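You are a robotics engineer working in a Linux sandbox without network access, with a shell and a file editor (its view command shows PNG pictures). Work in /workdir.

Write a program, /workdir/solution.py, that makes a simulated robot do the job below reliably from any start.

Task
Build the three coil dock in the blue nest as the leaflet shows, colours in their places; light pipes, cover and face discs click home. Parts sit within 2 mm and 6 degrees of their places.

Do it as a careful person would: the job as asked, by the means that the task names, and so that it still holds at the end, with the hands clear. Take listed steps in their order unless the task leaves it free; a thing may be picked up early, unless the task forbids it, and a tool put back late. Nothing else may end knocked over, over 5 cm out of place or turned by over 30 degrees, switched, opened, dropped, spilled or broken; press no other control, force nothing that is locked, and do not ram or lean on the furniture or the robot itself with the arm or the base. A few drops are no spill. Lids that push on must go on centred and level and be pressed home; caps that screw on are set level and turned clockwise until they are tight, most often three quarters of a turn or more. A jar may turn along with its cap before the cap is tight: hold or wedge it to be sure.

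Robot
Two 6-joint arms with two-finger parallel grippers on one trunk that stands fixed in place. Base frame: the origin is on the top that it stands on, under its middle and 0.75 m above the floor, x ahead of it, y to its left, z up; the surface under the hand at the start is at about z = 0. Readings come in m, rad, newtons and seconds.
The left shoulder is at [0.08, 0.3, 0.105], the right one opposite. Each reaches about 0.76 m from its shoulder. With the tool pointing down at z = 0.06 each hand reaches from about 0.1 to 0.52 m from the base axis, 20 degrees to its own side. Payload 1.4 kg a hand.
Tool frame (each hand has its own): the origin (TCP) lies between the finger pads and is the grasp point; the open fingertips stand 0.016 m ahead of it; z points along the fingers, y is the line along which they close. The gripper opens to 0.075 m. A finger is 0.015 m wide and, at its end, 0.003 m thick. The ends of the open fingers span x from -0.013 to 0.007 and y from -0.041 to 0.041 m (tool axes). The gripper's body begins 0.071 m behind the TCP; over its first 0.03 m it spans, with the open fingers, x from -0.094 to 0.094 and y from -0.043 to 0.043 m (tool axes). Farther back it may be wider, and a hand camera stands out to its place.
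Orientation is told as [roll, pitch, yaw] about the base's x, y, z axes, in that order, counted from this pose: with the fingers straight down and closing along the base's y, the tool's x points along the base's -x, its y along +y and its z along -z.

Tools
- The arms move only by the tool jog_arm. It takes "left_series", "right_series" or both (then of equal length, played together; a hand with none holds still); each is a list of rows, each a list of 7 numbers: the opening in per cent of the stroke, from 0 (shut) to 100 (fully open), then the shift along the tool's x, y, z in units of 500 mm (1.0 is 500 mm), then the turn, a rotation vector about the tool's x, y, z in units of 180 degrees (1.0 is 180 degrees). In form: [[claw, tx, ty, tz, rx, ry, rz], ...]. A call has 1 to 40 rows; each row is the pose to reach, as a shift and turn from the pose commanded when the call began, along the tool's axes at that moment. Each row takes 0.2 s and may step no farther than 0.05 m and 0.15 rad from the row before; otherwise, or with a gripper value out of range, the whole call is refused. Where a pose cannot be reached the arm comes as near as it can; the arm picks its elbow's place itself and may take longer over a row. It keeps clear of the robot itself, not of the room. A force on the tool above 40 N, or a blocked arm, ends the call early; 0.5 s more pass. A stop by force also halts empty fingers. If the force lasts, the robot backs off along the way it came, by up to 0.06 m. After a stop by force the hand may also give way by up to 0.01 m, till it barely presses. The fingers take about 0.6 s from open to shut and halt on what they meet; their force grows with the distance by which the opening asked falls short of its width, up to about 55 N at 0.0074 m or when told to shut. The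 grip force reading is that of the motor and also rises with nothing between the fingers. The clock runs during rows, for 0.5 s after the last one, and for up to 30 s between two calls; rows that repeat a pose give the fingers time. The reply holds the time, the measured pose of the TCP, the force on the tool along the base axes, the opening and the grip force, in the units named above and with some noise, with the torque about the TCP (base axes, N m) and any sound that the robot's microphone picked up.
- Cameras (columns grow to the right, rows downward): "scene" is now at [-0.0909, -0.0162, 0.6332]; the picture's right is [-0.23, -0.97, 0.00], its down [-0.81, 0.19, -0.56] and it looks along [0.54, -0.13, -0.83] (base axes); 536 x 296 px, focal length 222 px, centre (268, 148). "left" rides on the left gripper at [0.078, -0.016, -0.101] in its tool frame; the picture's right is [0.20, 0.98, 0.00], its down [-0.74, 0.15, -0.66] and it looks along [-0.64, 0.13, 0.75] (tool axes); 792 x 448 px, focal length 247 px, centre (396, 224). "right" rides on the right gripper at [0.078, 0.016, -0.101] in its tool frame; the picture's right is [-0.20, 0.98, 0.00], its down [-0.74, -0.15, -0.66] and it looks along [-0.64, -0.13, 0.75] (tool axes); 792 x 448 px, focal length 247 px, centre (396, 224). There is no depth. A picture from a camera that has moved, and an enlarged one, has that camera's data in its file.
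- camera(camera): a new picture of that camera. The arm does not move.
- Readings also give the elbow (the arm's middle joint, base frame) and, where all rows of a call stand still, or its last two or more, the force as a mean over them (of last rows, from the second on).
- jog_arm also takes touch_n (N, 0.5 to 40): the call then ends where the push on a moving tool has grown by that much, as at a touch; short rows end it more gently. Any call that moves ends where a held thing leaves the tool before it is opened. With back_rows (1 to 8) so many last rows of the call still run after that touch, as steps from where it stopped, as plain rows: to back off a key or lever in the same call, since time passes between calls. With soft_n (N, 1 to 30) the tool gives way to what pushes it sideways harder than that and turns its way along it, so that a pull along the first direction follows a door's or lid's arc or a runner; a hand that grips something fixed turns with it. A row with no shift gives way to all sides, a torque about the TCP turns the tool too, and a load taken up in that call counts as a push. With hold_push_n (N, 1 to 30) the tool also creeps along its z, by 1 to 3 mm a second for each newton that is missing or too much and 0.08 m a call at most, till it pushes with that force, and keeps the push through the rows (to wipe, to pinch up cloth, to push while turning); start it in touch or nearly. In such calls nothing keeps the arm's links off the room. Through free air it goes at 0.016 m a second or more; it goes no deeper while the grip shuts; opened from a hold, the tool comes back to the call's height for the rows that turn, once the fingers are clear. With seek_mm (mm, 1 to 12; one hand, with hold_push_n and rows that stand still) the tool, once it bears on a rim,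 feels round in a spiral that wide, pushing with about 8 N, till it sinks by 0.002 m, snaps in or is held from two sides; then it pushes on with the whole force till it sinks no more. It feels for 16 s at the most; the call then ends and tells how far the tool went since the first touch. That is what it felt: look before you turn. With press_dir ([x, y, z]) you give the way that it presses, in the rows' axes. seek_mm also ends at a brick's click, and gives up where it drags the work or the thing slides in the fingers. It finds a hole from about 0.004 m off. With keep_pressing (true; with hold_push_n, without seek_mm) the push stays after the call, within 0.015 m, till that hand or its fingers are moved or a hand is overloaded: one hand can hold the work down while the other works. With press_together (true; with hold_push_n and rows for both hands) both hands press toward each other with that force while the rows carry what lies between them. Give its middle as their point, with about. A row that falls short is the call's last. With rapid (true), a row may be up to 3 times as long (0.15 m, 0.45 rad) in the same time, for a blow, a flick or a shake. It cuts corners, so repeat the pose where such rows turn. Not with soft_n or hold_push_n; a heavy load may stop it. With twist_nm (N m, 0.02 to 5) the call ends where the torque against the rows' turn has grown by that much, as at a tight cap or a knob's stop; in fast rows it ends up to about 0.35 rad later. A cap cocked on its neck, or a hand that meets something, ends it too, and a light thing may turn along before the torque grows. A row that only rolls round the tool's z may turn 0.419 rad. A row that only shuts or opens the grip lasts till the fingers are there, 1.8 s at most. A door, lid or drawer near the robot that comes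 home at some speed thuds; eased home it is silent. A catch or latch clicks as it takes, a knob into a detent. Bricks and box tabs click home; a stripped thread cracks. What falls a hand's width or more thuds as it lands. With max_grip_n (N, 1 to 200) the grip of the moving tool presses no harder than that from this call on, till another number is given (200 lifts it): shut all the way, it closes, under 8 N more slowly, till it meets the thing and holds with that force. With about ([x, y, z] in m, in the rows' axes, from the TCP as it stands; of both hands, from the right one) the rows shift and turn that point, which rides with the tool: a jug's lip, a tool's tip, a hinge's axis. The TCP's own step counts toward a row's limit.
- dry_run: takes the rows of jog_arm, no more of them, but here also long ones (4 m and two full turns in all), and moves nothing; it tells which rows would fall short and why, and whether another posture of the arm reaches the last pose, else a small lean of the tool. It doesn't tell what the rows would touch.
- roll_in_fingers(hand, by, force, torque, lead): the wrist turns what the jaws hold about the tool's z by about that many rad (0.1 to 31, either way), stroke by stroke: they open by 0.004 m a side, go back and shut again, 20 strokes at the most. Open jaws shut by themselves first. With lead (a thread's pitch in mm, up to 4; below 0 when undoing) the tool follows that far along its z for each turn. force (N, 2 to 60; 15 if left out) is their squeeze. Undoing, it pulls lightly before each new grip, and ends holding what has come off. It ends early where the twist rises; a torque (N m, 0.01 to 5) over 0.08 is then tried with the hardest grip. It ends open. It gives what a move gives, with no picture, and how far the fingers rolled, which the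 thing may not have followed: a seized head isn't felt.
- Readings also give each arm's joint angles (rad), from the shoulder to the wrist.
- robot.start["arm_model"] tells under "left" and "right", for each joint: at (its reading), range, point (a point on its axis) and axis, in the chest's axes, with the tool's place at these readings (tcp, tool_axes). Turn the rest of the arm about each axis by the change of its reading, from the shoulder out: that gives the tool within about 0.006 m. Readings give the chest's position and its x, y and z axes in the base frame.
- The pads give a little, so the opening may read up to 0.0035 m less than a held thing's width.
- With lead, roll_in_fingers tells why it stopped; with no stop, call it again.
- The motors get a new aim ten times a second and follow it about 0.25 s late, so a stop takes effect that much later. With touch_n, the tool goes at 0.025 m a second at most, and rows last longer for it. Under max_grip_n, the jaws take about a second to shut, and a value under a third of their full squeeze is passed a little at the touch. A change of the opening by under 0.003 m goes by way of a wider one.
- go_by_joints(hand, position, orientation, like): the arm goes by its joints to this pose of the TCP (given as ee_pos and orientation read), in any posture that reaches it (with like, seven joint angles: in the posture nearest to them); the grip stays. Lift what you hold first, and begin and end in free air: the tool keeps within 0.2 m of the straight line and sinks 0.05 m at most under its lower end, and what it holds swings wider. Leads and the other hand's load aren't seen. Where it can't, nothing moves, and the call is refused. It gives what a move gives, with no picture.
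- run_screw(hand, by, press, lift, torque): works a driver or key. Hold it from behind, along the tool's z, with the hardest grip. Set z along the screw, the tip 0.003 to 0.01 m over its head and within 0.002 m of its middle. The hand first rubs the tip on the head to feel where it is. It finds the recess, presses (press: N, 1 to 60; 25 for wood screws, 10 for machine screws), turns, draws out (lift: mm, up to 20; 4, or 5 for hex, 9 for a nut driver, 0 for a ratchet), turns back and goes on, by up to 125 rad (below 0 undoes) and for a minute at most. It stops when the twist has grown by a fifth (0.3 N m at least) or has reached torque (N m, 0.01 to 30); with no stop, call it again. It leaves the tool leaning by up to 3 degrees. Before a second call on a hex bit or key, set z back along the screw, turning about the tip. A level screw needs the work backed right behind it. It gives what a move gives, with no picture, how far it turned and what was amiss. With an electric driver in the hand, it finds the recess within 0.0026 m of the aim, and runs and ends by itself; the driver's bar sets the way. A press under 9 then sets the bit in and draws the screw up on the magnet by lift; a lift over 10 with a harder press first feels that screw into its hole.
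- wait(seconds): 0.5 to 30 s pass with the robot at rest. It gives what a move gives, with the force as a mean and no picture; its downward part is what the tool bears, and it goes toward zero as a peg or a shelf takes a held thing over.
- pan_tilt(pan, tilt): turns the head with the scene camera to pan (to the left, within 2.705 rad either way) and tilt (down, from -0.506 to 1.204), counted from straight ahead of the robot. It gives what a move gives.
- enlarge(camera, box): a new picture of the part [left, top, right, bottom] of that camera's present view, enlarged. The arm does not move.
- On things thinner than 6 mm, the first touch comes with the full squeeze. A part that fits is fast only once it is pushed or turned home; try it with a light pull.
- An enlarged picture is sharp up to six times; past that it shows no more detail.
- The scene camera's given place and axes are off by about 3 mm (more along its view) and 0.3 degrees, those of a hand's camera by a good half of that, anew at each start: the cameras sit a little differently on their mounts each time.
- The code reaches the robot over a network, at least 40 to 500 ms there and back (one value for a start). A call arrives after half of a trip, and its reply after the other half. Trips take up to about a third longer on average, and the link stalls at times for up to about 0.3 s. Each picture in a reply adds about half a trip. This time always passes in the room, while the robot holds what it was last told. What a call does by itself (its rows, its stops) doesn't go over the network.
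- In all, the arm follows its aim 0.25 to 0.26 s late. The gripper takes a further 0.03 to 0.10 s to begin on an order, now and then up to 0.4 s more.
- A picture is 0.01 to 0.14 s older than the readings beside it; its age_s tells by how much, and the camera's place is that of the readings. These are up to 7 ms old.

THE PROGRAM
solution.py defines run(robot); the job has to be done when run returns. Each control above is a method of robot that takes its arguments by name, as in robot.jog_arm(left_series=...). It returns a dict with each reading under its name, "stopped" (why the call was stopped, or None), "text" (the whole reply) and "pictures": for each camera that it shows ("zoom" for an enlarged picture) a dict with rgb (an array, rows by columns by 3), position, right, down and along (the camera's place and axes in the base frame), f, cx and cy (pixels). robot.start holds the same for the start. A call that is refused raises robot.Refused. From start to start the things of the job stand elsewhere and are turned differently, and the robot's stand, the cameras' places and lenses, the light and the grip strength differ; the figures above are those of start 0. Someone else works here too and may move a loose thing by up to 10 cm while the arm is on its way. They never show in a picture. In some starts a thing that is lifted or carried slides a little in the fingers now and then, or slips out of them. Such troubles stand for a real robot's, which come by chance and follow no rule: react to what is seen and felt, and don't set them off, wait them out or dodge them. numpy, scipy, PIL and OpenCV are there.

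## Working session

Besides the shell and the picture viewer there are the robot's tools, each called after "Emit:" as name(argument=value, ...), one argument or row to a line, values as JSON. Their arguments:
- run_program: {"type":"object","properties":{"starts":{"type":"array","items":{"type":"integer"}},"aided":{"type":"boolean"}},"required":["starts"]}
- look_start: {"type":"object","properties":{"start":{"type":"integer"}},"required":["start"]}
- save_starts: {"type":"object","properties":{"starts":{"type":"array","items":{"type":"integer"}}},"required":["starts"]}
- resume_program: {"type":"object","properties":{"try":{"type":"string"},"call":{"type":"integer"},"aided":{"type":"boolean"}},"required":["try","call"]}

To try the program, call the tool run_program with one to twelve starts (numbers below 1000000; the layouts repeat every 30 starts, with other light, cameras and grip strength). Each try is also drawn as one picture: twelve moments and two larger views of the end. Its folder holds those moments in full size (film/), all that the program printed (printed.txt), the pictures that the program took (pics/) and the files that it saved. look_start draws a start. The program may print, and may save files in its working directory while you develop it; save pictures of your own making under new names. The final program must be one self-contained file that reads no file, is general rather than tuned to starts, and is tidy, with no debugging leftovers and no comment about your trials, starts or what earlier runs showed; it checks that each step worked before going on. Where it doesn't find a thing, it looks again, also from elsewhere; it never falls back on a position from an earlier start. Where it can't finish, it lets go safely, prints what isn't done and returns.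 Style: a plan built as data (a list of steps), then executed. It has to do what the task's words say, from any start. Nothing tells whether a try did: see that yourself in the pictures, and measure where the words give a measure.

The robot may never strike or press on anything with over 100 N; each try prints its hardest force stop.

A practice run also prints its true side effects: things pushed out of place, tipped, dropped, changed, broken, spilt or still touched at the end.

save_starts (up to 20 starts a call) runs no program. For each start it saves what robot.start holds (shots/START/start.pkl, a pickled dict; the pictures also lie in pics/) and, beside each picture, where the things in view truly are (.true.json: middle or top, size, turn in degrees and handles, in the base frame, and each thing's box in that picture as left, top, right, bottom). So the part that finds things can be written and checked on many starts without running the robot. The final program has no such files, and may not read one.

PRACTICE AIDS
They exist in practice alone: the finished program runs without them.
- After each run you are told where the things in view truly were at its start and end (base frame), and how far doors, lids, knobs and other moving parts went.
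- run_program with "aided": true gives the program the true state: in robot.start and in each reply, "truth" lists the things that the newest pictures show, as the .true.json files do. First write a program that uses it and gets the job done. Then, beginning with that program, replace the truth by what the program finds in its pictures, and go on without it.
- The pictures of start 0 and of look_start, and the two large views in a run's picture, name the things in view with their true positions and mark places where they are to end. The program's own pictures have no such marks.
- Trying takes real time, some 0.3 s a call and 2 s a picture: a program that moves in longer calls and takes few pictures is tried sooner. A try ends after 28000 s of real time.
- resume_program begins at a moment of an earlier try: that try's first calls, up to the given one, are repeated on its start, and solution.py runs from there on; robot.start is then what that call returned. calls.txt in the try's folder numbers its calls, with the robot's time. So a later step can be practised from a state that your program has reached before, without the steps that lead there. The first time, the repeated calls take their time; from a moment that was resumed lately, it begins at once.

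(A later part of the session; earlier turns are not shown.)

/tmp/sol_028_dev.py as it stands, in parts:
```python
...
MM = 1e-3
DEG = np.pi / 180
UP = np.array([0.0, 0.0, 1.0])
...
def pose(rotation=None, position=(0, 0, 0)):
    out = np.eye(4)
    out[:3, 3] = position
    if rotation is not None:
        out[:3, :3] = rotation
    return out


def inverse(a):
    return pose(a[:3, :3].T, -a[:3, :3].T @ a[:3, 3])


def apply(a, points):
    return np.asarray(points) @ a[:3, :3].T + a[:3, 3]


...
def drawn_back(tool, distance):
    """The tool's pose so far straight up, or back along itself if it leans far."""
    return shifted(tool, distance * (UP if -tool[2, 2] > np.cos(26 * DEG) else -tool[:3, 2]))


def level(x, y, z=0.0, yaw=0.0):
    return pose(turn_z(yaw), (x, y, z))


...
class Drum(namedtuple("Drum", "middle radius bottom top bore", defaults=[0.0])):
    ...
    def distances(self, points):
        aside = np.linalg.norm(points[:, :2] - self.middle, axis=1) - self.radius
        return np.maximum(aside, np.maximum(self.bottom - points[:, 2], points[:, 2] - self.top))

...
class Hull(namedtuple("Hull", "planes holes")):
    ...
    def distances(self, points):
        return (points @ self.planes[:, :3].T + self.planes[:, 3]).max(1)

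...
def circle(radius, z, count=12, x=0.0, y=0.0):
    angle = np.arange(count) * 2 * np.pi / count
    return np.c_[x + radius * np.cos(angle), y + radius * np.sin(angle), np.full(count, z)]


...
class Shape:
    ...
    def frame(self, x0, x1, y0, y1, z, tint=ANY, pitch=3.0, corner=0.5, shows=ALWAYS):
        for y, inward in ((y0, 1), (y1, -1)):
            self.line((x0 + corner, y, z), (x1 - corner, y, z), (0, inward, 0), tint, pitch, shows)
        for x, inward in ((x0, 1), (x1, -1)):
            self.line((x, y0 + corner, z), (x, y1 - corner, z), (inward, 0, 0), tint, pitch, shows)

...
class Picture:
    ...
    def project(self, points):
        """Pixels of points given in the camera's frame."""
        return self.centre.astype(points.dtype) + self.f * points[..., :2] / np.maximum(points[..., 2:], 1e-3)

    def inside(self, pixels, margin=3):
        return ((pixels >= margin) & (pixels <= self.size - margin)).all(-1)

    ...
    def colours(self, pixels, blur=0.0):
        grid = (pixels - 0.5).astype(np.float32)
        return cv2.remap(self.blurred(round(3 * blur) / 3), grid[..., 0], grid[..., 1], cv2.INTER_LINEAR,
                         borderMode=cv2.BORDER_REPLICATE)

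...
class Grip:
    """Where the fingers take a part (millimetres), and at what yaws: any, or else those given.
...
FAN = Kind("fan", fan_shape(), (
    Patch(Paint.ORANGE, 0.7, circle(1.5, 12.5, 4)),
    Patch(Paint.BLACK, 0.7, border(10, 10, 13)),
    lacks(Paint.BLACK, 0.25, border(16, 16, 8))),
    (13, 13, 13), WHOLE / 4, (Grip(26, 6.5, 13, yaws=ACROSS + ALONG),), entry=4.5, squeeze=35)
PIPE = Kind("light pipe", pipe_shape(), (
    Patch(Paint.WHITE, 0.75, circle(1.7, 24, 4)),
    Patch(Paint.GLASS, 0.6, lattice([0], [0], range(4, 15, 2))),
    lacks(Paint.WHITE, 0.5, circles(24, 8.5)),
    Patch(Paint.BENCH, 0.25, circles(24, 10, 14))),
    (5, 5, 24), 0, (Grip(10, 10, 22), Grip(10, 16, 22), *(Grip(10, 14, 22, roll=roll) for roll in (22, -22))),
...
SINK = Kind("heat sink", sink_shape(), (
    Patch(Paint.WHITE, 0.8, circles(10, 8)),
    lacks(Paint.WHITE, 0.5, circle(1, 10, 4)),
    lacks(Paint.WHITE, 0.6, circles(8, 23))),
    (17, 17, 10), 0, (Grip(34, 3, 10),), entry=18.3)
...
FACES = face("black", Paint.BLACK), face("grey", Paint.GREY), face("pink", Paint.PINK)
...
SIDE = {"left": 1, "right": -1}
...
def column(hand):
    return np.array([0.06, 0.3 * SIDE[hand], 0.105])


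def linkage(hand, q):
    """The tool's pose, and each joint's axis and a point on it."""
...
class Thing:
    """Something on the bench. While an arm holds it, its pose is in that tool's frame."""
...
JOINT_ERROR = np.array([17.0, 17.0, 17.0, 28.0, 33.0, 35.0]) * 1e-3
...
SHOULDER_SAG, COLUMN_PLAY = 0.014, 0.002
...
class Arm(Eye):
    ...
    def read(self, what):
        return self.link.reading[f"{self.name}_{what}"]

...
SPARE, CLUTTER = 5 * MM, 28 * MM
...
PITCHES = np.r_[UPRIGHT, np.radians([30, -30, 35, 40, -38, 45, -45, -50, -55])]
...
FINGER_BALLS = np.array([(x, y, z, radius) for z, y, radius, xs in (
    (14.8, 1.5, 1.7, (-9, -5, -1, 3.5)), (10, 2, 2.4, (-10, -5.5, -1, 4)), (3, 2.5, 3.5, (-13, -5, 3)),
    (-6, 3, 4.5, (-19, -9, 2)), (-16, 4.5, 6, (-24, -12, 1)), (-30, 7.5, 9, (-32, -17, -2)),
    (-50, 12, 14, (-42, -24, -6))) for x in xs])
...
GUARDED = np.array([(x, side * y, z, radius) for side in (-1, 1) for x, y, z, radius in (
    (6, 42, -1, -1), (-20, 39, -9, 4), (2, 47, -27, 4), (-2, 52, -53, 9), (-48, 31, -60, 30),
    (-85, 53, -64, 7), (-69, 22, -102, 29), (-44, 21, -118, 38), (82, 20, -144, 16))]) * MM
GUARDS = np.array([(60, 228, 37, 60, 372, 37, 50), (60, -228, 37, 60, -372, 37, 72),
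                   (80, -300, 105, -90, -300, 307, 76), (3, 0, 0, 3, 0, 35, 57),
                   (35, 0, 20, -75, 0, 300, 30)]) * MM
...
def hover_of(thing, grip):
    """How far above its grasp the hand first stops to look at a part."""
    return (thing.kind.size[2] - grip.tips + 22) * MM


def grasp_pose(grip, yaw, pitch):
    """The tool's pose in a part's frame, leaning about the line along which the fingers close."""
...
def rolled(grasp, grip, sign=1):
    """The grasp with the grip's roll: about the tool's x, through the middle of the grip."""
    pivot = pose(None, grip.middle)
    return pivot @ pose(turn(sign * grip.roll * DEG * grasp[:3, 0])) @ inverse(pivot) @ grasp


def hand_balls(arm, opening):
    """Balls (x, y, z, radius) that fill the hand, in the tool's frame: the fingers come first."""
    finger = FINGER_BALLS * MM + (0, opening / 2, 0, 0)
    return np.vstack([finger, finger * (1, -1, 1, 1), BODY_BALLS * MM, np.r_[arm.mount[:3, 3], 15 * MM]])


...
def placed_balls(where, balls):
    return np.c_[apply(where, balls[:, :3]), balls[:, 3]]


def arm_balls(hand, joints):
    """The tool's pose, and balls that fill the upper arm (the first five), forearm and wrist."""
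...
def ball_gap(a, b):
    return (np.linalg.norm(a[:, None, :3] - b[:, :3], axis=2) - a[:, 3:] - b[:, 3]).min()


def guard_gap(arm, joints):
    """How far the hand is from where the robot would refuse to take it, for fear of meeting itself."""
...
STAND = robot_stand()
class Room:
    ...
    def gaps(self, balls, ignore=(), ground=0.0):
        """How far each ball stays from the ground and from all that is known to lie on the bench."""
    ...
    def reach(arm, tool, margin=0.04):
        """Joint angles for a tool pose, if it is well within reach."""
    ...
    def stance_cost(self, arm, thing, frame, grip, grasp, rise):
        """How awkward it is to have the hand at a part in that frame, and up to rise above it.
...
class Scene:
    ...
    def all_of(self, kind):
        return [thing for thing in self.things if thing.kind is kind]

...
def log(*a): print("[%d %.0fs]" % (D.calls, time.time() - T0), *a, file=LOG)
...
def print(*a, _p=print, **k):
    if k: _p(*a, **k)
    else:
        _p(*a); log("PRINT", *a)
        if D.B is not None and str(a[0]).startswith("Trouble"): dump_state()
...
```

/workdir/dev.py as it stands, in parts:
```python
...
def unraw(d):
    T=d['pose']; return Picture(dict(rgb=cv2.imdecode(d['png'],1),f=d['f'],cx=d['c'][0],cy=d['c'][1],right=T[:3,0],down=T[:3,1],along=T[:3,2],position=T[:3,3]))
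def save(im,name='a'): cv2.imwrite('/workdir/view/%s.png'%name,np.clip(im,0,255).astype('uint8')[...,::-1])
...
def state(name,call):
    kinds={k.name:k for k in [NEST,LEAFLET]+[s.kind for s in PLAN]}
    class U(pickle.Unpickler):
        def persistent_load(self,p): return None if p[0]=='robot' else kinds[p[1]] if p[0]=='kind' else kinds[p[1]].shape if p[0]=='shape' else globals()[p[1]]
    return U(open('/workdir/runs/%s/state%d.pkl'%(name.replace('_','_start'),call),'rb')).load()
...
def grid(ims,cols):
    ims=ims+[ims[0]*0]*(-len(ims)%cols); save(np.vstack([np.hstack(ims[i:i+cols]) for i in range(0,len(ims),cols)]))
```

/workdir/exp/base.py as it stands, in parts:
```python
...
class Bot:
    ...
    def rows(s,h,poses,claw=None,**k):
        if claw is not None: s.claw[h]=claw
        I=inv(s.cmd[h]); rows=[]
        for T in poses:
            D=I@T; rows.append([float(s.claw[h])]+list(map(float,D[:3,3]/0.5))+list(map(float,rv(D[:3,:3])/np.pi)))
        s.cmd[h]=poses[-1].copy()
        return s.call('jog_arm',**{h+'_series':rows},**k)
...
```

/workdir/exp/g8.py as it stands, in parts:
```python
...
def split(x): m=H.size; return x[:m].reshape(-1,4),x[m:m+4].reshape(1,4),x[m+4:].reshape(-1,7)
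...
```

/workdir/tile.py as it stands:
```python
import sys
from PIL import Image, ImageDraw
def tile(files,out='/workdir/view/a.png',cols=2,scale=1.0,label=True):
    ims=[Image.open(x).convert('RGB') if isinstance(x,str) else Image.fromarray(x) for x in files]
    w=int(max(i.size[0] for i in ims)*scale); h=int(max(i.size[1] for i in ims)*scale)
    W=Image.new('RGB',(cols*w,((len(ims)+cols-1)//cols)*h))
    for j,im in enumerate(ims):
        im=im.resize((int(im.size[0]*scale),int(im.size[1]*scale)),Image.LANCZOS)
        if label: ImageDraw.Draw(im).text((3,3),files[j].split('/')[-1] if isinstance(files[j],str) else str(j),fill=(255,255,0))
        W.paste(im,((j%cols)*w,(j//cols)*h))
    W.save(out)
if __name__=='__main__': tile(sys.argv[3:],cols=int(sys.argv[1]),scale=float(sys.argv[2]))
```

```bash
cd /workdir && cat > /tmp/d2.py <<'E'
exec(open('/workdir/dev.py').read())
B=state('028_173',310); R=B.room
th=B.all_of(SINK)[0]
arm=B.arms[1]
def parts(grip,yaw,pitch,dx=0):
    grasp=rolled(grasp_pose(grip,yaw,pitch),grip); rise=hover_of(th,grip); frame=level(*th.pose[:3,3])
    tools=[drawn_back(frame@grasp,h) for h in (0,rise/3,rise)]
    path=[R.reach(arm,t,m) for t,m in zip(tools,(.04,.03,.015))]
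    if any(p is None for p in path): return None
    fingers,body=np.split(hand_balls(arm,grip.width*MM+2*SPARE),[2*len(FINGER_BALLS)])
    fg=R.gaps(np.vstack([placed_balls(t,fingers) for t in tools]),[th]).min()
    G=[guard_gap(arm,q)+4*MM for q in path]; gg=min(G)
    q=path[int(np.argmin(G))]; tool,_,points=linkage(arm.name,q-arm.errors[0])
    rods=np.vstack([GUARDS*SIDE[arm.name]**np.array([0,1,0,0,1,0,0]),np.r_[points[1],points[2],54*MM]])
    offsets,spans=apply(tool,GUARDED[:,:3])[:,None]-rods[:,:3],rods[:,3:6]-rods[:,:3]
    sh=((offsets*spans).sum(2)/(spans**2).sum(1)).clip(0,1); M=np.linalg.norm(offsets-sh[...,None]*spans,axis=2)-rods[:,6]-GUARDED[:,3:]
    gi=np.unravel_index(M.argmin(),M.shape)
    sg=min(ball_gap(placed_balls(arm_balls(arm.name,q)[0],body),arm_balls(arm.name,q)[1][:5]) for q in path)+4*MM
    mv=np.vstack([np.vstack([placed_balls(arm_balls(arm.name,q)[0],body),arm_balls(arm.name,q)[1][3:]]) for q in path])
    g=R.gaps(mv,[th]); rg=g.min()
    return (min(fg+4.5*MM,gg,sg,rg)/MM,grip.roll,pitch/DEG,yaw/DEG,fg/MM,gg/MM,np.argmin(G),*gi,sg/MM,rg/MM,g.argmin()%21,*(mv[g.argmin(),:3]/MM))
for roll in (0,8,-8,15,-15,25,-25):
    grip=Grip(34,3,10,roll=roll); rows=[]
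    for pitch in np.radians(range(-55,56,5)):
        for yaw in np.radians(range(0,360,5)):
            if r:=parts(grip,yaw,pitch): rows.append(r)
    rows.sort(key=lambda r:-min(r[5],r[9],r[10])); print(np.array(rows[:4]).round(0).astype(int))
E
python /tmp/d2.py
```

```text
[[ -3   0 -25 130   3  -3   0   9   0  24  -1  20 -44 -47 165]
 [ -4   0 -20 130   3  -4   0   9   0  21   0  20 -35 -55 158]
 [ -4   0 -30 130   4  -2   0   9   0  28  -4  19 -49 -43 209]
 [ -5   0 -15 130   3  -5   1   9   0  18   4  20 -26 -64 189]]
[[  2   8 -25 120   1   2   0   9   0  20   5  19 -49 -57 229]
 [  0   8 -30 120   1   3   0   9   0  24   0  19 -54 -44 208]
 [ -1   8 -30 125   1  -1   0   9   0  22   2   0  -4 -69  66]
 [ -1   8 -20 115   0   0   0  17   5  15  -1  20 -36 -52 147]]
[[  1  -8 -20  95   0   1   1   0   0  21   2  20  60 -28 146]
 [  0  -8 -30  90   1   0   0   0   0  32   1  19  70 -11 207]
 [ -1  -8 -15  95   0  -1   0  17   5  16   9  20  62 -40 157]
 [ -1  -8 -25  90   1  -1   0   0   0  27   6  19  70 -28 220]]
[[  2  15 -25 115  -2   5   0   9   0  21   8   1 -24 -89  69]
 [  2  15 -25 110  -2   8   0   8   5  24   5   1 -16 -83  69]
 [  3  15 -30 115  -2   5   0   9   0  24   3   0   3 -67  67]
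 [  1  15 -20 110  -2   1   0   8   5  17  12  20 -51 -57 141]]
[[  2 -15 -25 100  -2   5   0   0   0  25   5   1  52 -65  69]
 [  2 -15 -20 105  -2   6   0  17   5  21   4  19  64 -36 226]
 [  2 -15 -20 100  -2   3   1   0   0  20  13   1  53 -70  77]
 [  2 -15 -15 110  -3   2   0  17   5  19   3  20  59 -33 150]]
[[ -1  25 -20  95  -6   7   0   0   0  41   7  19 -55 -54 213]
 [ -1  25 -20 100  -6   5   0   8   5  35   7   1 -16 -84  71]
 [ -1  25 -25 105  -6   7   0   8   5  31   5   1 -24 -85  63]
 [ -2  25 -15  95  -6   4   0   0   0  36  15   2 -42 -89  73]]
[[ -2 -25 -15 115  -6  11   0   9   0  32  12   0  77 -57  73]
 [ -2 -25 -15 110  -6  11   0  17   5  28  15   1  54 -71  79]
 [ -2 -25 -10 115  -6   9   0   9   0  32  17   0  77 -66  72]
 [ -1 -25 -20 110  -6  11   0   0   0  30   7   1  52 -66  71]]
```

```bash
cd /workdir && cat > /tmp/m1.py <<'E'
exec(open('/workdir/dev.py').read())
P={}
for f in sorted(glob.glob('/workdir/runs/02[0-9]*/log.txt')):
    n=int(f.split('start')[1].split('/')[0])%30
    for l in open(f):
        if ' things [' in l:
            T=eval(l.split(' things ')[1].replace('np.float64','')); 
            if len(T)>=len(P.get(n,[])): P[n]=T
            break
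pickle.dump(P,open('/tmp/layouts.pkl','wb')); print(len(P),[n for n in range(30) if n not in P])
im=np.full((760,1500,3),255,'uint8'); px=lambda x,y:(int(750-y*900),int(680-x*900))
for y in (-.3,.3):
    for r in (.1,.2,.5,.6): cv2.circle(im,px(.06,y),int(r*900),(200,200,200))
    cv2.rectangle(im,px(.015,y-.102),px(.095,y+.102),(0,0,0))
cv2.circle(im,px(0,0),50,(0,0,0))
C={'heat si':(255,0,0),'light p':(0,160,0),'fan':(0,0,255),'black f':(0,0,0),'grey fa':(0,0,0),'pink fa':(0,0,0),'cover':(255,160,0),'floor':(160,0,200)}
for n,T in P.items():
    for k,x,y in T:
        if k in C: cv2.circle(im,px(x,y),4,C[k],-1); cv2.putText(im,str(n),(px(x,y)[0]+4,px(x,y)[1]),0,.3,C[k])
save(im)
E
python /tmp/m1.py
```

```text
29 [3]
```

View /workdir/view/a.png

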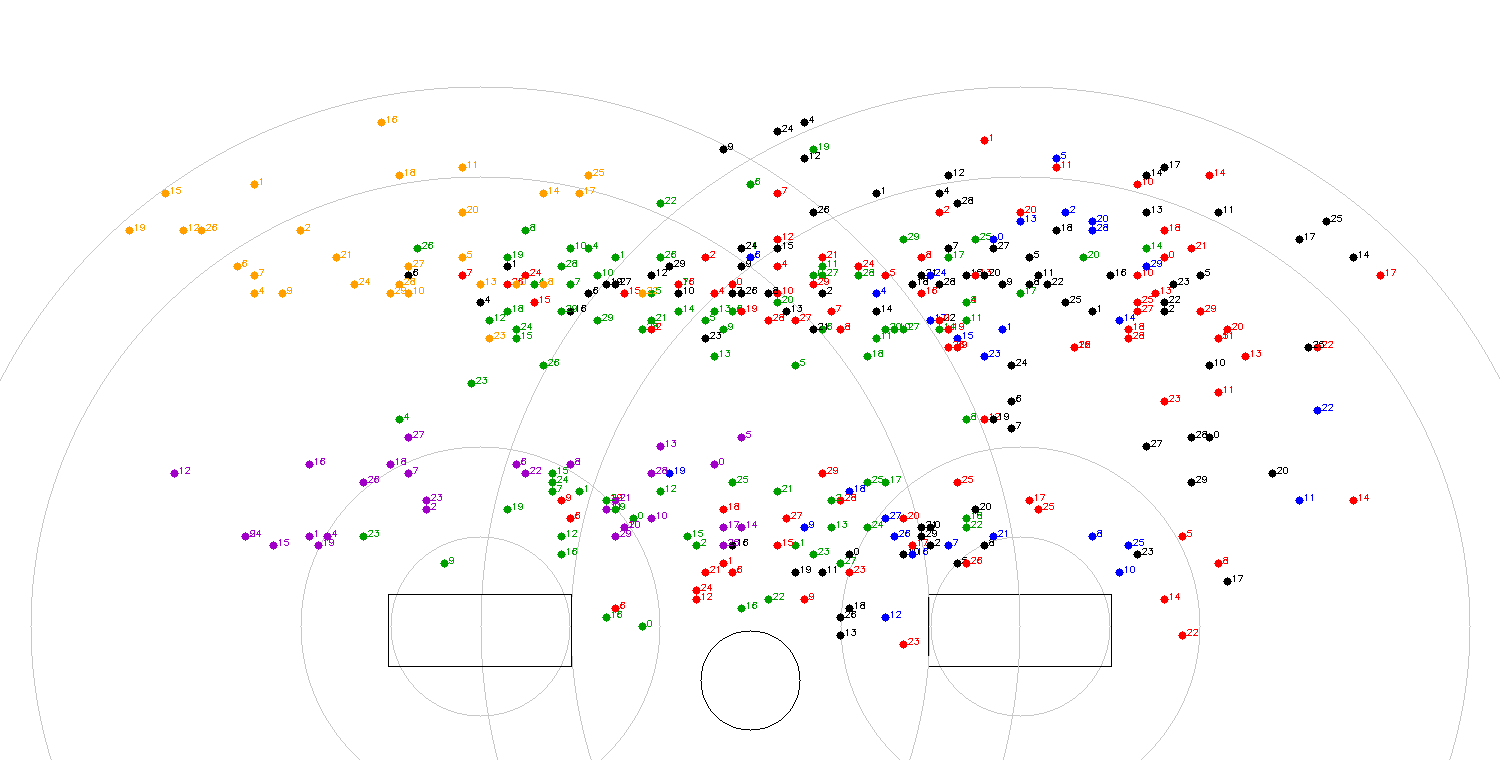

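```bash
cd /workdir && cat > /tmp/m2.py <<'E'
exec(open('/workdir/dev.py').read())
from dataclasses import replace
B=state('028_173',310); R=B.room; R.things[:]=[]; R.spurned.clear(); R.fixtures[1:]=[]
def feasible(kind,x,y,grips,pitches,ystep,yaw0=0):
    th=Thing(kind,level(x,y,0,yaw0))
    for grip in grips:
      for pitch in pitches:
        for arm in sorted(B.arms,key=lambda a:abs(column(a.name)[1]-y)):
            for yaw in np.radians(grip.yaws or range(0,360,ystep)):
                if R.stance_cost(arm,th,th.pose,grip,rolled(grasp_pose(grip,yaw,pitch),grip),hover_of(th,grip))<np.inf: return True
    return False
def show(kind,levels,xs,ys,seed):
    rng=np.random.default_rng(seed)
    for a in B.arms: a.errors[0]=JOINT_ERROR*rng.standard_normal(6)*(seed>0)+[0,SHOULDER_SAG,0,0,0,0]
    print(kind.name,seed,(B.arms[1].errors[0]/DEG).round(1))
    for x in xs[::-1]:
        row=''
        for y in ys:
            rad=max(kind.size[:2])*MM
            if STAND.distances(np.array([[x,y,.002]]))[0]<rad+.003: row+='#'; continue
            row+=next((c for c,(g,p,s) in zip('.123',levels) if feasible(kind,x,y,g,p,s,rng.uniform(0,2) if kind is FAN else 0)),'X')
        print('%.2f'%x,row,flush=True)
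if __name__=='__main__':
    kind={'s':SINK,'f':FACES[0],'p':PIPE,'n':FAN}[sys.argv[1]]
    show(kind,[(kind.grips,PITCHES,15),(kind.grips,PITCHES,5)],np.arange(.03,.19,.01),np.arange(0,-.52,-.01),int(sys.argv[2]))
E
(time python /tmp/m2.py s 0; python /tmp/m2.py p 0) > /tmp/m2a.txt 2>&1 & (python /tmp/m2.py f 0; python /tmp/m2.py n 0) > /tmp/m2b.txt 2>&1; wait; cat /tmp/m2a.txt /tmp/m2b.txt
```

```text
heat sink 0 [0.  0.8 0.  0.  0.  0. ]
0.18 ....................................................
0.17 ....................................................
0.16 ....................................................
0.15 ....................................................
0.14 ....................................................
0.13 ............................XXXXX...................
0.12 ........................1XXXX###XXXX1...............
0.11 ..................#########################.........
0.10 ..................#########################.........
0.09 ..................#########################.........
0.08 ..................#########################.........
0.07 ####..............#########################.........
0.06 ######............#########################.........
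0.05 #######..........1#########################.........
0.04 #######...........#########################.........
0.03 ########..........#########################.........

real	0m57.074s
user	0m56.646s
sys	0m0.016s
light pipe 0 [0.  0.8 0.  0.  0.  0. ]
0.18 ....................................................
0.17 ....................................................
0.16 ....................................................
0.15 ....................................................
0.14 ....................................................
0.13 ....................................................
0.12 .............................XXX....................
0.11 ...........................XXXXXXX..................
0.10 ....................#####################...........
0.09 ....................#####################...........
0.08 ....................#####################...........
0.07 ....................#####################...........
0.06 ####................#####################...........
0.05 #####...............#####################...........
0.04 ######..............#####################...........
0.03 #######.............#####################...........
black face disc 0 [0.  0.8 0.  0.  0.  0. ]
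0.18 ....................................................
0.17 ....................................................
0.16 ....................................................
0.15 ....................................................
0.14 ....................................................
0.13 ............................X###X...................
0.12 .................###########################........
0.11 .................###########################........
0.10 .................###########################........
0.09 .................###########################........
0.08 ####.............###########################........
0.07 ######...........###########################........
0.06 #######..........###########################........
0.05 ########.........###########################........
0.04 ########.........###########################........
0.03 #########........###########################........
fan 0 [0.  0.8 0.  0.  0.  0. ]
0.18 ....................................................
0.17 ....................................................
0.16 ....................................................
0.15 ................................1...................
0.14 .........................1..X1XX...11...............
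0.13 ........................1X.1XXXXXXXX.X..............
0.12 ......................1.XXXXXXXXXXXXXX1.............
0.11 ...................#######################..........
0.10 ...................#######################..........
0.09 ...................#######################1.........
0.08 ...................#######################..........
0.07 ###................#######################..........
0.06 #####.1.......11X.X#######################..........
0.05 ######X.1........XX#######################..........
0.04 #######.1........XX#######################..........
0.03 #######X........X1.#######################..........
```

```bash
cd /workdir && cat > /tmp/m3.py <<'E'
exec(open('/tmp/m2.py').read().split("if __name__")[0])
P=pickle.load(open('/tmp/layouts.pkl','rb'))
K={'heat si':SINK,'light p':PIPE,'fan':FAN,'black f':FACES[0],'grey fa':FACES[0],'pink fa':FACES[0]}
rng=np.random.default_rng(int(sys.argv[1])); bad=[]; tot=0
for n,T in sorted(P.items()):
    for k,x,y in T:
        if k in K and (x<.17 or min(np.hypot(x-.06,abs(y)-.3),9)>.52):
            for d in range(6):
                E=[1.3*JOINT_ERROR*rng.standard_normal(6)+[0,SHOULDER_SAG,0,0,0,0] for a in B.arms]
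                for a,e in zip(B.arms,E): a.errors[0]=e
                p=np.array([x,y])+rng.uniform(-.005,.005,2); yaw=rng.uniform(0,2) if k=='fan' else 0; tot+=1
                if not feasible(K[k],*p,K[k].grips,PITCHES,15,yaw) and not feasible(K[k],*p,K[k].grips,PITCHES,5,yaw):
                    bad.append((n,k,p,yaw,E)); print(n,k,p,(E[int(y<0)]/DEG).round(1),flush=True)
print(len(bad),'of',tot,'in',len(P)*6,'runs'); pickle.dump(bad,open('/tmp/bad%s.pkl'%sys.argv[1],'wb'))
E
python /tmp/m3.py 1 > /tmp/m3a.txt 2>&1 & python /tmp/m3.py 2 > /tmp/m3b.txt 2>&1; wait; cat /tmp/m3a.txt /tmp/m3b.txt
python - <<'E'
exec(open('/workdir/dev.py').read())
E=[]
for d in sorted(glob.glob('/workdir/runs/02[5-8]*')):
    fs=sorted(glob.glob(d+'/state*.pkl'),key=lambda f:int(re.findall(r'state(\d+)',f)[0]))
    if fs and int(re.findall(r'state(\d+)',fs[-1])[0])>150:
        try: B=state(d.split('/')[-1].replace('_start','_'),int(re.findall(r'state(\d+)',fs[-1])[0]))
        except Exception as e: continue
        E+=[a.errors[0]/DEG for a in B.arms]
E=np.array(E); print(len(E),E.mean(0),E.std(0),np.abs(E).max(0))
E
```

```text
12 fan [ 0.074 -0.151] [-0.7  0.7 -1.3  0.8 -1.8 -0.6]
12 fan [ 0.071 -0.151] [-0.1  0.1 -1.4 -0.3  2.6  0.2]
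23 heat si [ 0.037 -0.171] [-3.   1.3 -1.9 -1.5 -0.2  4.2]
23 heat si [ 0.044 -0.169] [-2.7  0.5  0.  -2.4 -2.5  1.7]
23 heat si [ 0.041 -0.168] [ 0.4 -0.8 -1.6  0.8 -2.5 -0.7]
23 heat si [ 0.041 -0.172] [-0.4  1.6 -1.7 -0.8  3.8 -1.1]
6 of 396 in 174 runs
9 light p [0.126 0.338] [ 0.  -1.4 -1.5 -3.8 -4.2  3.1]
12 fan [ 0.071 -0.145] [-0.3  0.9 -0.2 -2.3  0.1 -1.4]
23 heat si [ 0.037 -0.17 ] [ 1.6  1.8 -1.5  0.2 -1.7  4.2]
3 of 396 in 174 runs
42 [ 0.368  0.224  0.318 -0.057  0.599 -0.283] [1.315 0.377 0.476 1.919 1.273 1.928] [3.919 1.189 1.211 4.17  2.588 4.957]
```

```bash
cd /workdir && cat > /tmp/m4.py <<'E'
exec(open('/tmp/m2.py').read().split("if __name__")[0])
K={'heat si':SINK,'light p':PIPE,'fan':FAN}
real=state('028_173',310)
bad=[(173,'heat si',real.all_of(SINK)[0].pose[:2,3],0,[a.errors[0].copy() for a in real.arms])]+pickle.load(open('/tmp/bad1.pkl','rb'))+pickle.load(open('/tmp/bad2.pkl','rb'))
FINE=np.radians(range(-55,50,5))
def count(kind,th,grips,pitches,dxs=(0,),dys=(0,),dyaws=(0,),step=10):
    n=0
    for grip,pitch,arm,dx,dy,dyaw in itertools.product(grips,pitches,B.arms,dxs,dys,dyaws):
        for yaw in np.radians(grip.yaws or range(0,360,step)):
            g=level(0,0,0,yaw+dyaw*DEG)@level(dx*MM,dy*MM)@rolled(grasp_pose(grip,0,pitch),grip)
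            n+=R.stance_cost(arm,th,th.pose,grip,g,hover_of(th,grip))<np.inf
    return n
for n,k,p,yaw,E in bad[int(sys.argv[1])::2]:
    for a,e in zip(B.arms,E): a.errors[0]=e
    kind=K[k]; th=Thing(kind,level(*p,0,yaw)); g=kind.grips[0]; d={SINK:4,PIPE:3,FAN:8}[kind]; r={SINK:13,PIPE:0,FAN:11}[kind]
    top=Grip(0,kind.size[2],kind.size[2]+.5)
    print(n,k,'fine',count(kind,th,kind.grips,FINE,step=5),'offset',count(kind,th,kind.grips,PITCHES,(d,-d)),
      'roll',count(kind,th,[replace(g,roll=s,tips=g.tips+1.5) for s in (10,-10)],PITCHES),
      'both',count(kind,th,[replace(g,roll=s,tips=g.tips+1.5) for s in (10,-10)],PITCHES,(d,-d)),
      'yaw',count(kind,th,kind.grips,PITCHES,dyaws=(10,-10,20,-20)) if kind is FAN else '',
      'drag',count(kind,th,[top],PITCHES,(r,0,-r),(r*.7,-r*.7)),'dragroll',count(kind,th,[replace(top,roll=s) for s in (20,-20)],PITCHES,(r,-r)),flush=True)
E
python /tmp/m4.py 0 > /tmp/m4a.txt 2>&1 & python /tmp/m4.py 1 > /tmp/m4b.txt 2>&1; wait; cat /tmp/m4a.txt /tmp/m4b.txt
```

```text
173 heat si fine 0 offset 0 roll 0 both 0 yaw  drag 4 dragroll 15
12 fan fine 0 offset 0 roll 3 both 4 yaw 4 drag 152 dragroll 116
23 heat si fine 0 offset 0 roll 1 both 5 yaw  drag 15 dragroll 29
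23 heat si fine 2 offset 2 roll 2 both 6 yaw  drag 23 dragroll 20
12 fan fine 0 offset 0 roll 3 both 8 yaw 7 drag 192 dragroll 151
12 fan fine 0 offset 3 roll 5 both 11 yaw 11 drag 260 dragroll 169
23 heat si fine 0 offset 1 roll 1 both 3 yaw  drag 12 dragroll 18
23 heat si fine 0 offset 0 roll 1 both 5 yaw  drag 12 dragroll 24
9 light p fine 0 offset 0 roll 0 both 0 yaw  drag 0 dragroll 0
23 heat si fine 0 offset 1 roll 3 both 4 yaw  drag 16 dragroll 25
```

```bash
cd /workdir && python - <<'E'
exec(open('/workdir/dev.py').read())
import os
out=[]
for f in sorted(glob.glob('/workdir/runs/02[78]*/ov/*.pkl'))[::3]:
    d=pickle.load(open(f,'rb'))
    p=d['pics'][0]
    if d['eye']=='scene' or p['f']>300: continue
    loc=apply(inverse(d['camera']),[(0,0,0),(-.04,0,.2)])
    if (loc[:,2]>.1).all() and (np.abs(loc[:,:2]/loc[:,2:])<(1.4,.85)).all(): out.append((f,d))
print(len(out),[(f[14:],d['camera'][:3,3].round(2).tolist()) for f,d in out[:8]])
ims=[]
for f,d in out[:: max(1,len(out)//4)][:4]:
    p=unraw(d['pics'][0]); im=(255*(p.rgb/255.)**.7).astype('uint8').copy()
    for a,b,c in (((0,0,0),(0,0,.4),(255,0,0)),((.035,0,.02),(-.075,0,.3),(255,255,0))):
        loc=apply(inverse(d['camera']),np.linspace(a,b,9))
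        for (u,v),z in zip(p.project(loc),loc[:,2]):
            if z>.02: cv2.circle(im,(int(u),int(v)),3,c,-1)
    ims.append(im)
grid(ims,2)
E
```

```text
0 []Traceback (most recent call last):
  File "<stdin>", line 19, in <module>
  File "<string>", line 144, in grid
IndexError: list index out of range
```

View /workdir/view/a.png

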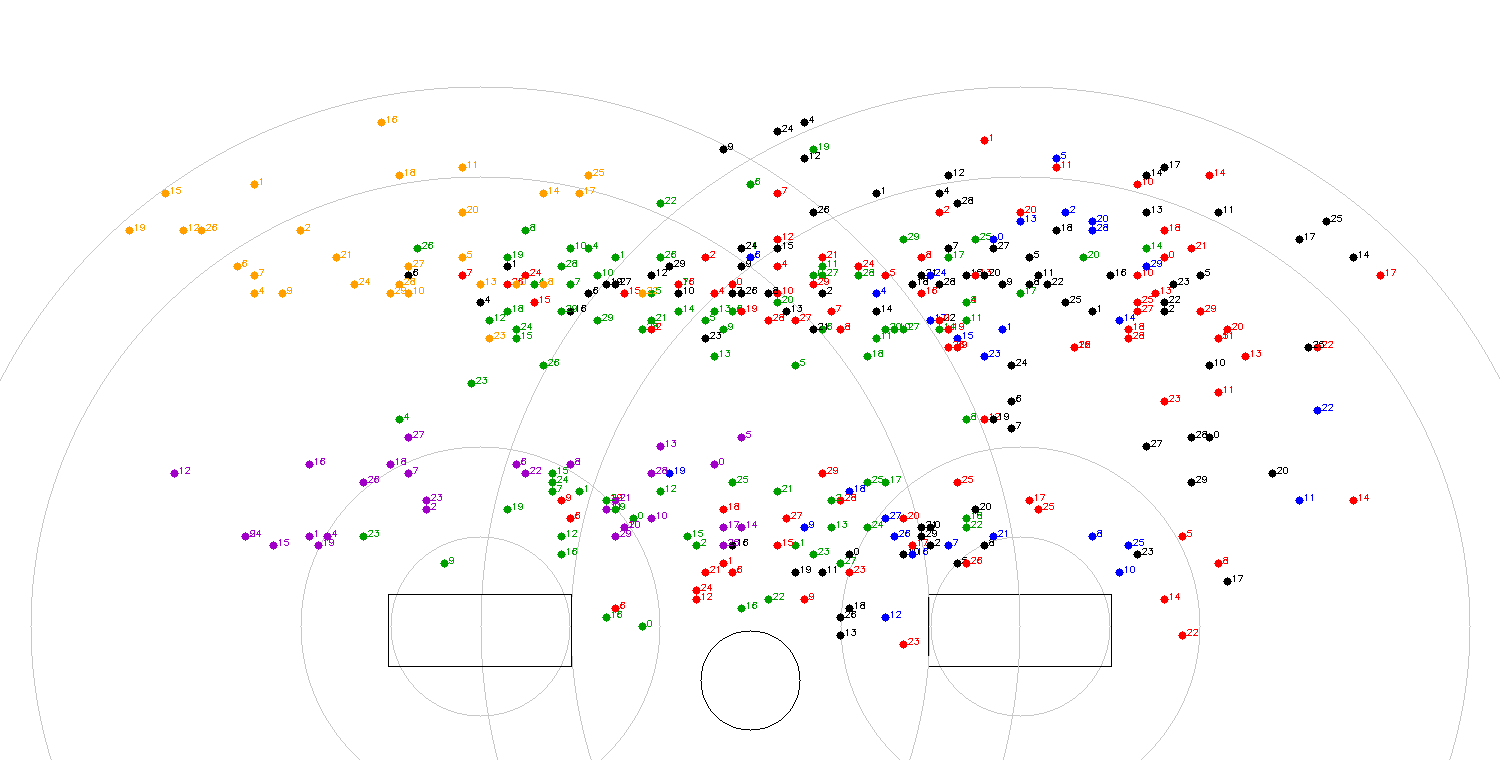

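```bash
cd /workdir && python - <<'E'
exec(open('/workdir/dev.py').read())
out=[]
for f in sorted(glob.glob('/workdir/runs/02[3-8]*/scan*.pkl')):
    d=pickle.load(open(f,'rb'))
    if d['eye']=='scene': continue
    best=None
    for p in d['pics']:
        loc=apply(inverse(d['camera']),[(0,0,0.03),(-.0,0,.13)]); px=p['c']+p['f']*loc[:,:2]/loc[:,2:]
        if (loc[:,2]>.1).all() and ((px>10)&(px<(780,440))).all(): out.append((f,d,p))
print(len(out),[(f[14:],d['camera'][:3,3].round(2).tolist()) for f,d,p in out[:8]])
ims=[]
for f,d,p in out[:: max(1,len(out)//4)][:4]:
    p=unraw(p); im=(255*(p.rgb/255.)**.7).astype('uint8').copy()
    for a,b,c in (((0,0,0),(0,0,.4),(255,0,0)),((.035,0,.02),(-.075,0,.3),(255,255,0))):
        loc=apply(inverse(d['camera']),np.linspace(a,b,17))
        for (u,v),z in zip(p.project(loc),loc[:,2]):
            if z>.02: cv2.circle(im,(int(u),int(v)),3,c,-1)
    ims.append(im)
grid(ims,2)
E
```

```text
5 [('026_start1003/scan23.pkl', [0.03, -0.24, 0.23]), ('026_start123/scan9.pkl', [0.11, 0.33, 0.23]), ('026_start140/scan50.pkl', [0.11, 0.33, 0.23]), ('027_start158/scan6.pkl', [0.1, -0.15, 0.22]), ('028_start173/scan6.pkl', [0.09, 0.16, 0.25])]
```

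View /workdir/view/a.png

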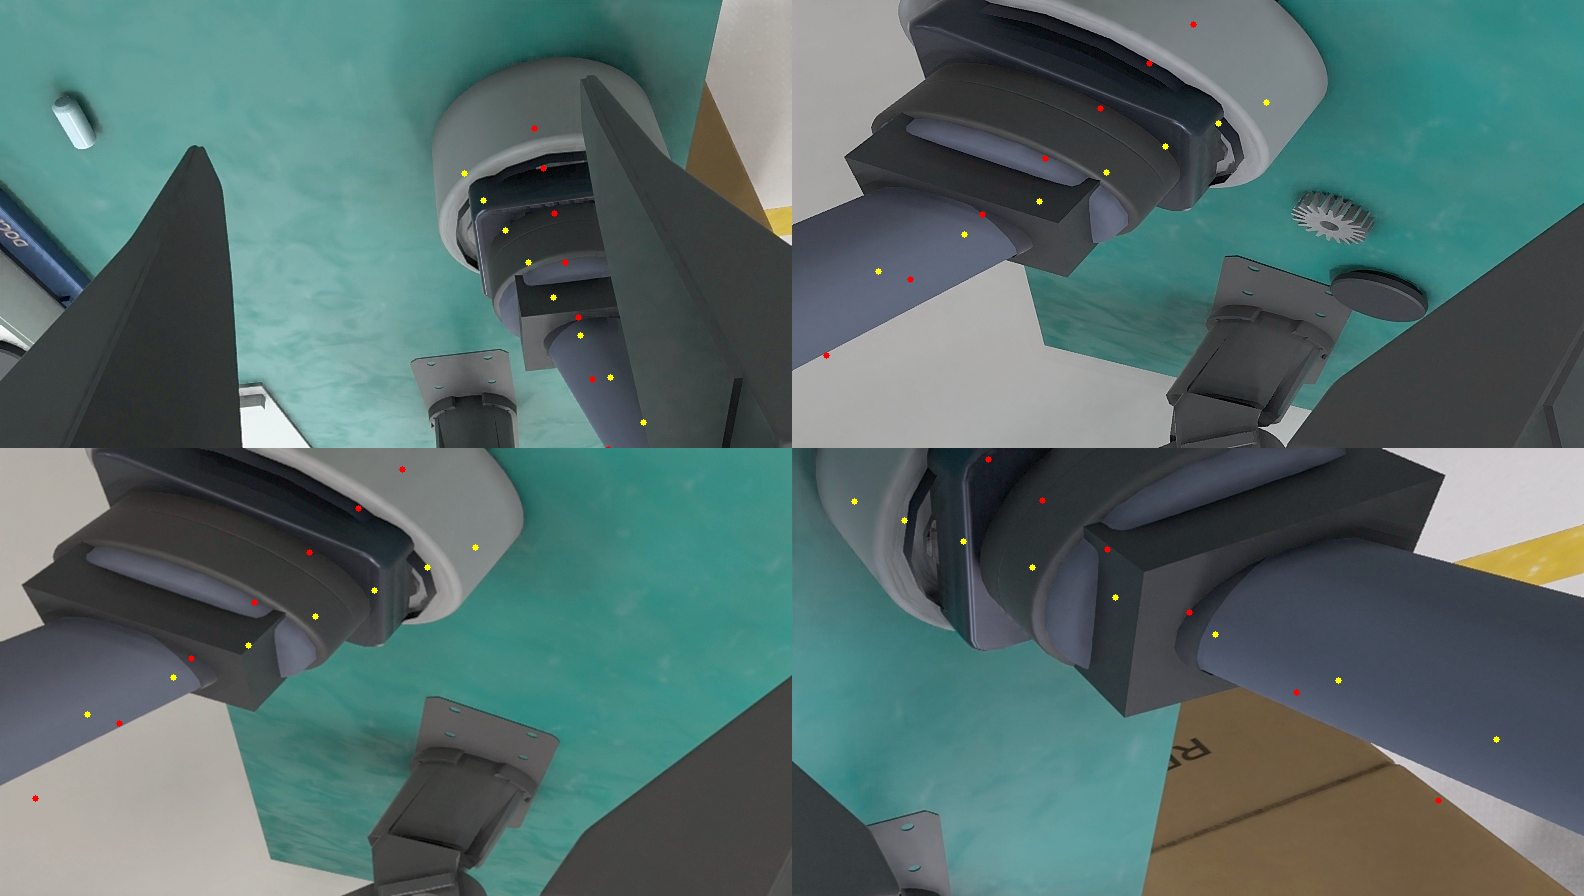

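```bash
cd /workdir && cat > /tmp/mast.py <<'E'
exec(open('/workdir/dev.py').read())
ims=[]
for f in ('026_start1003/scan23','026_start123/scan9','027_start158/scan6','028_start173/scan6'):
    d=pickle.load(open('runs/'+f+'.pkl','rb')); pics=[unraw(p) for p in d['pics']]
    # virtual camera aimed at the mast
    c=d['camera'][:3,3]; z=np.array([0,0,.08])-c; z/=np.linalg.norm(z); x=np.cross(z,UP); x/=np.linalg.norm(x); V=pose(np.c_[x,np.cross(z,x),z],c)
    u,v=np.meshgrid(np.arange(600)-300,np.arange(500)-250); F=420; rays=np.stack([u/F,v/F,u*0+1],-1)@(inverse(d['camera'])@V)[:3,:3].T
    im=np.zeros((500,600,3))
    for p in pics:
        px=p.project(rays); m=p.inside(px,1); im[m]=p.colours(px)[m]
    im=(255*(im/255)**.6).astype('uint8')
    def draw(P,col):
        l=apply(inverse(V),np.array(P)*MM); q=(l[:,:2]/l[:,2:]*F+(300,250)); cv2.polylines(im,[np.int32(q*16)],True,col,1,cv2.LINE_AA,4)
    draw(circle(55,0,40),(255,0,0)); draw(circle(55,45,40),(255,0,0)); draw([(38,38,72),(38,-38,72),(-38,-38,72),(-38,38,72)],(255,255,0)); draw(circle(40,100,40),(0,255,0))
    draw([(27,27,122),(27,-27,122),(-27,-27,122),(-27,27,122)],(0,255,255)); draw(circle(22,160,30,-18),(255,0,255)); draw(circle(22,200,30,-34),(255,0,255))
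    ims.append(im)
grid(ims,2)
E
python /tmp/mast.py
```

```text
(no output)
```

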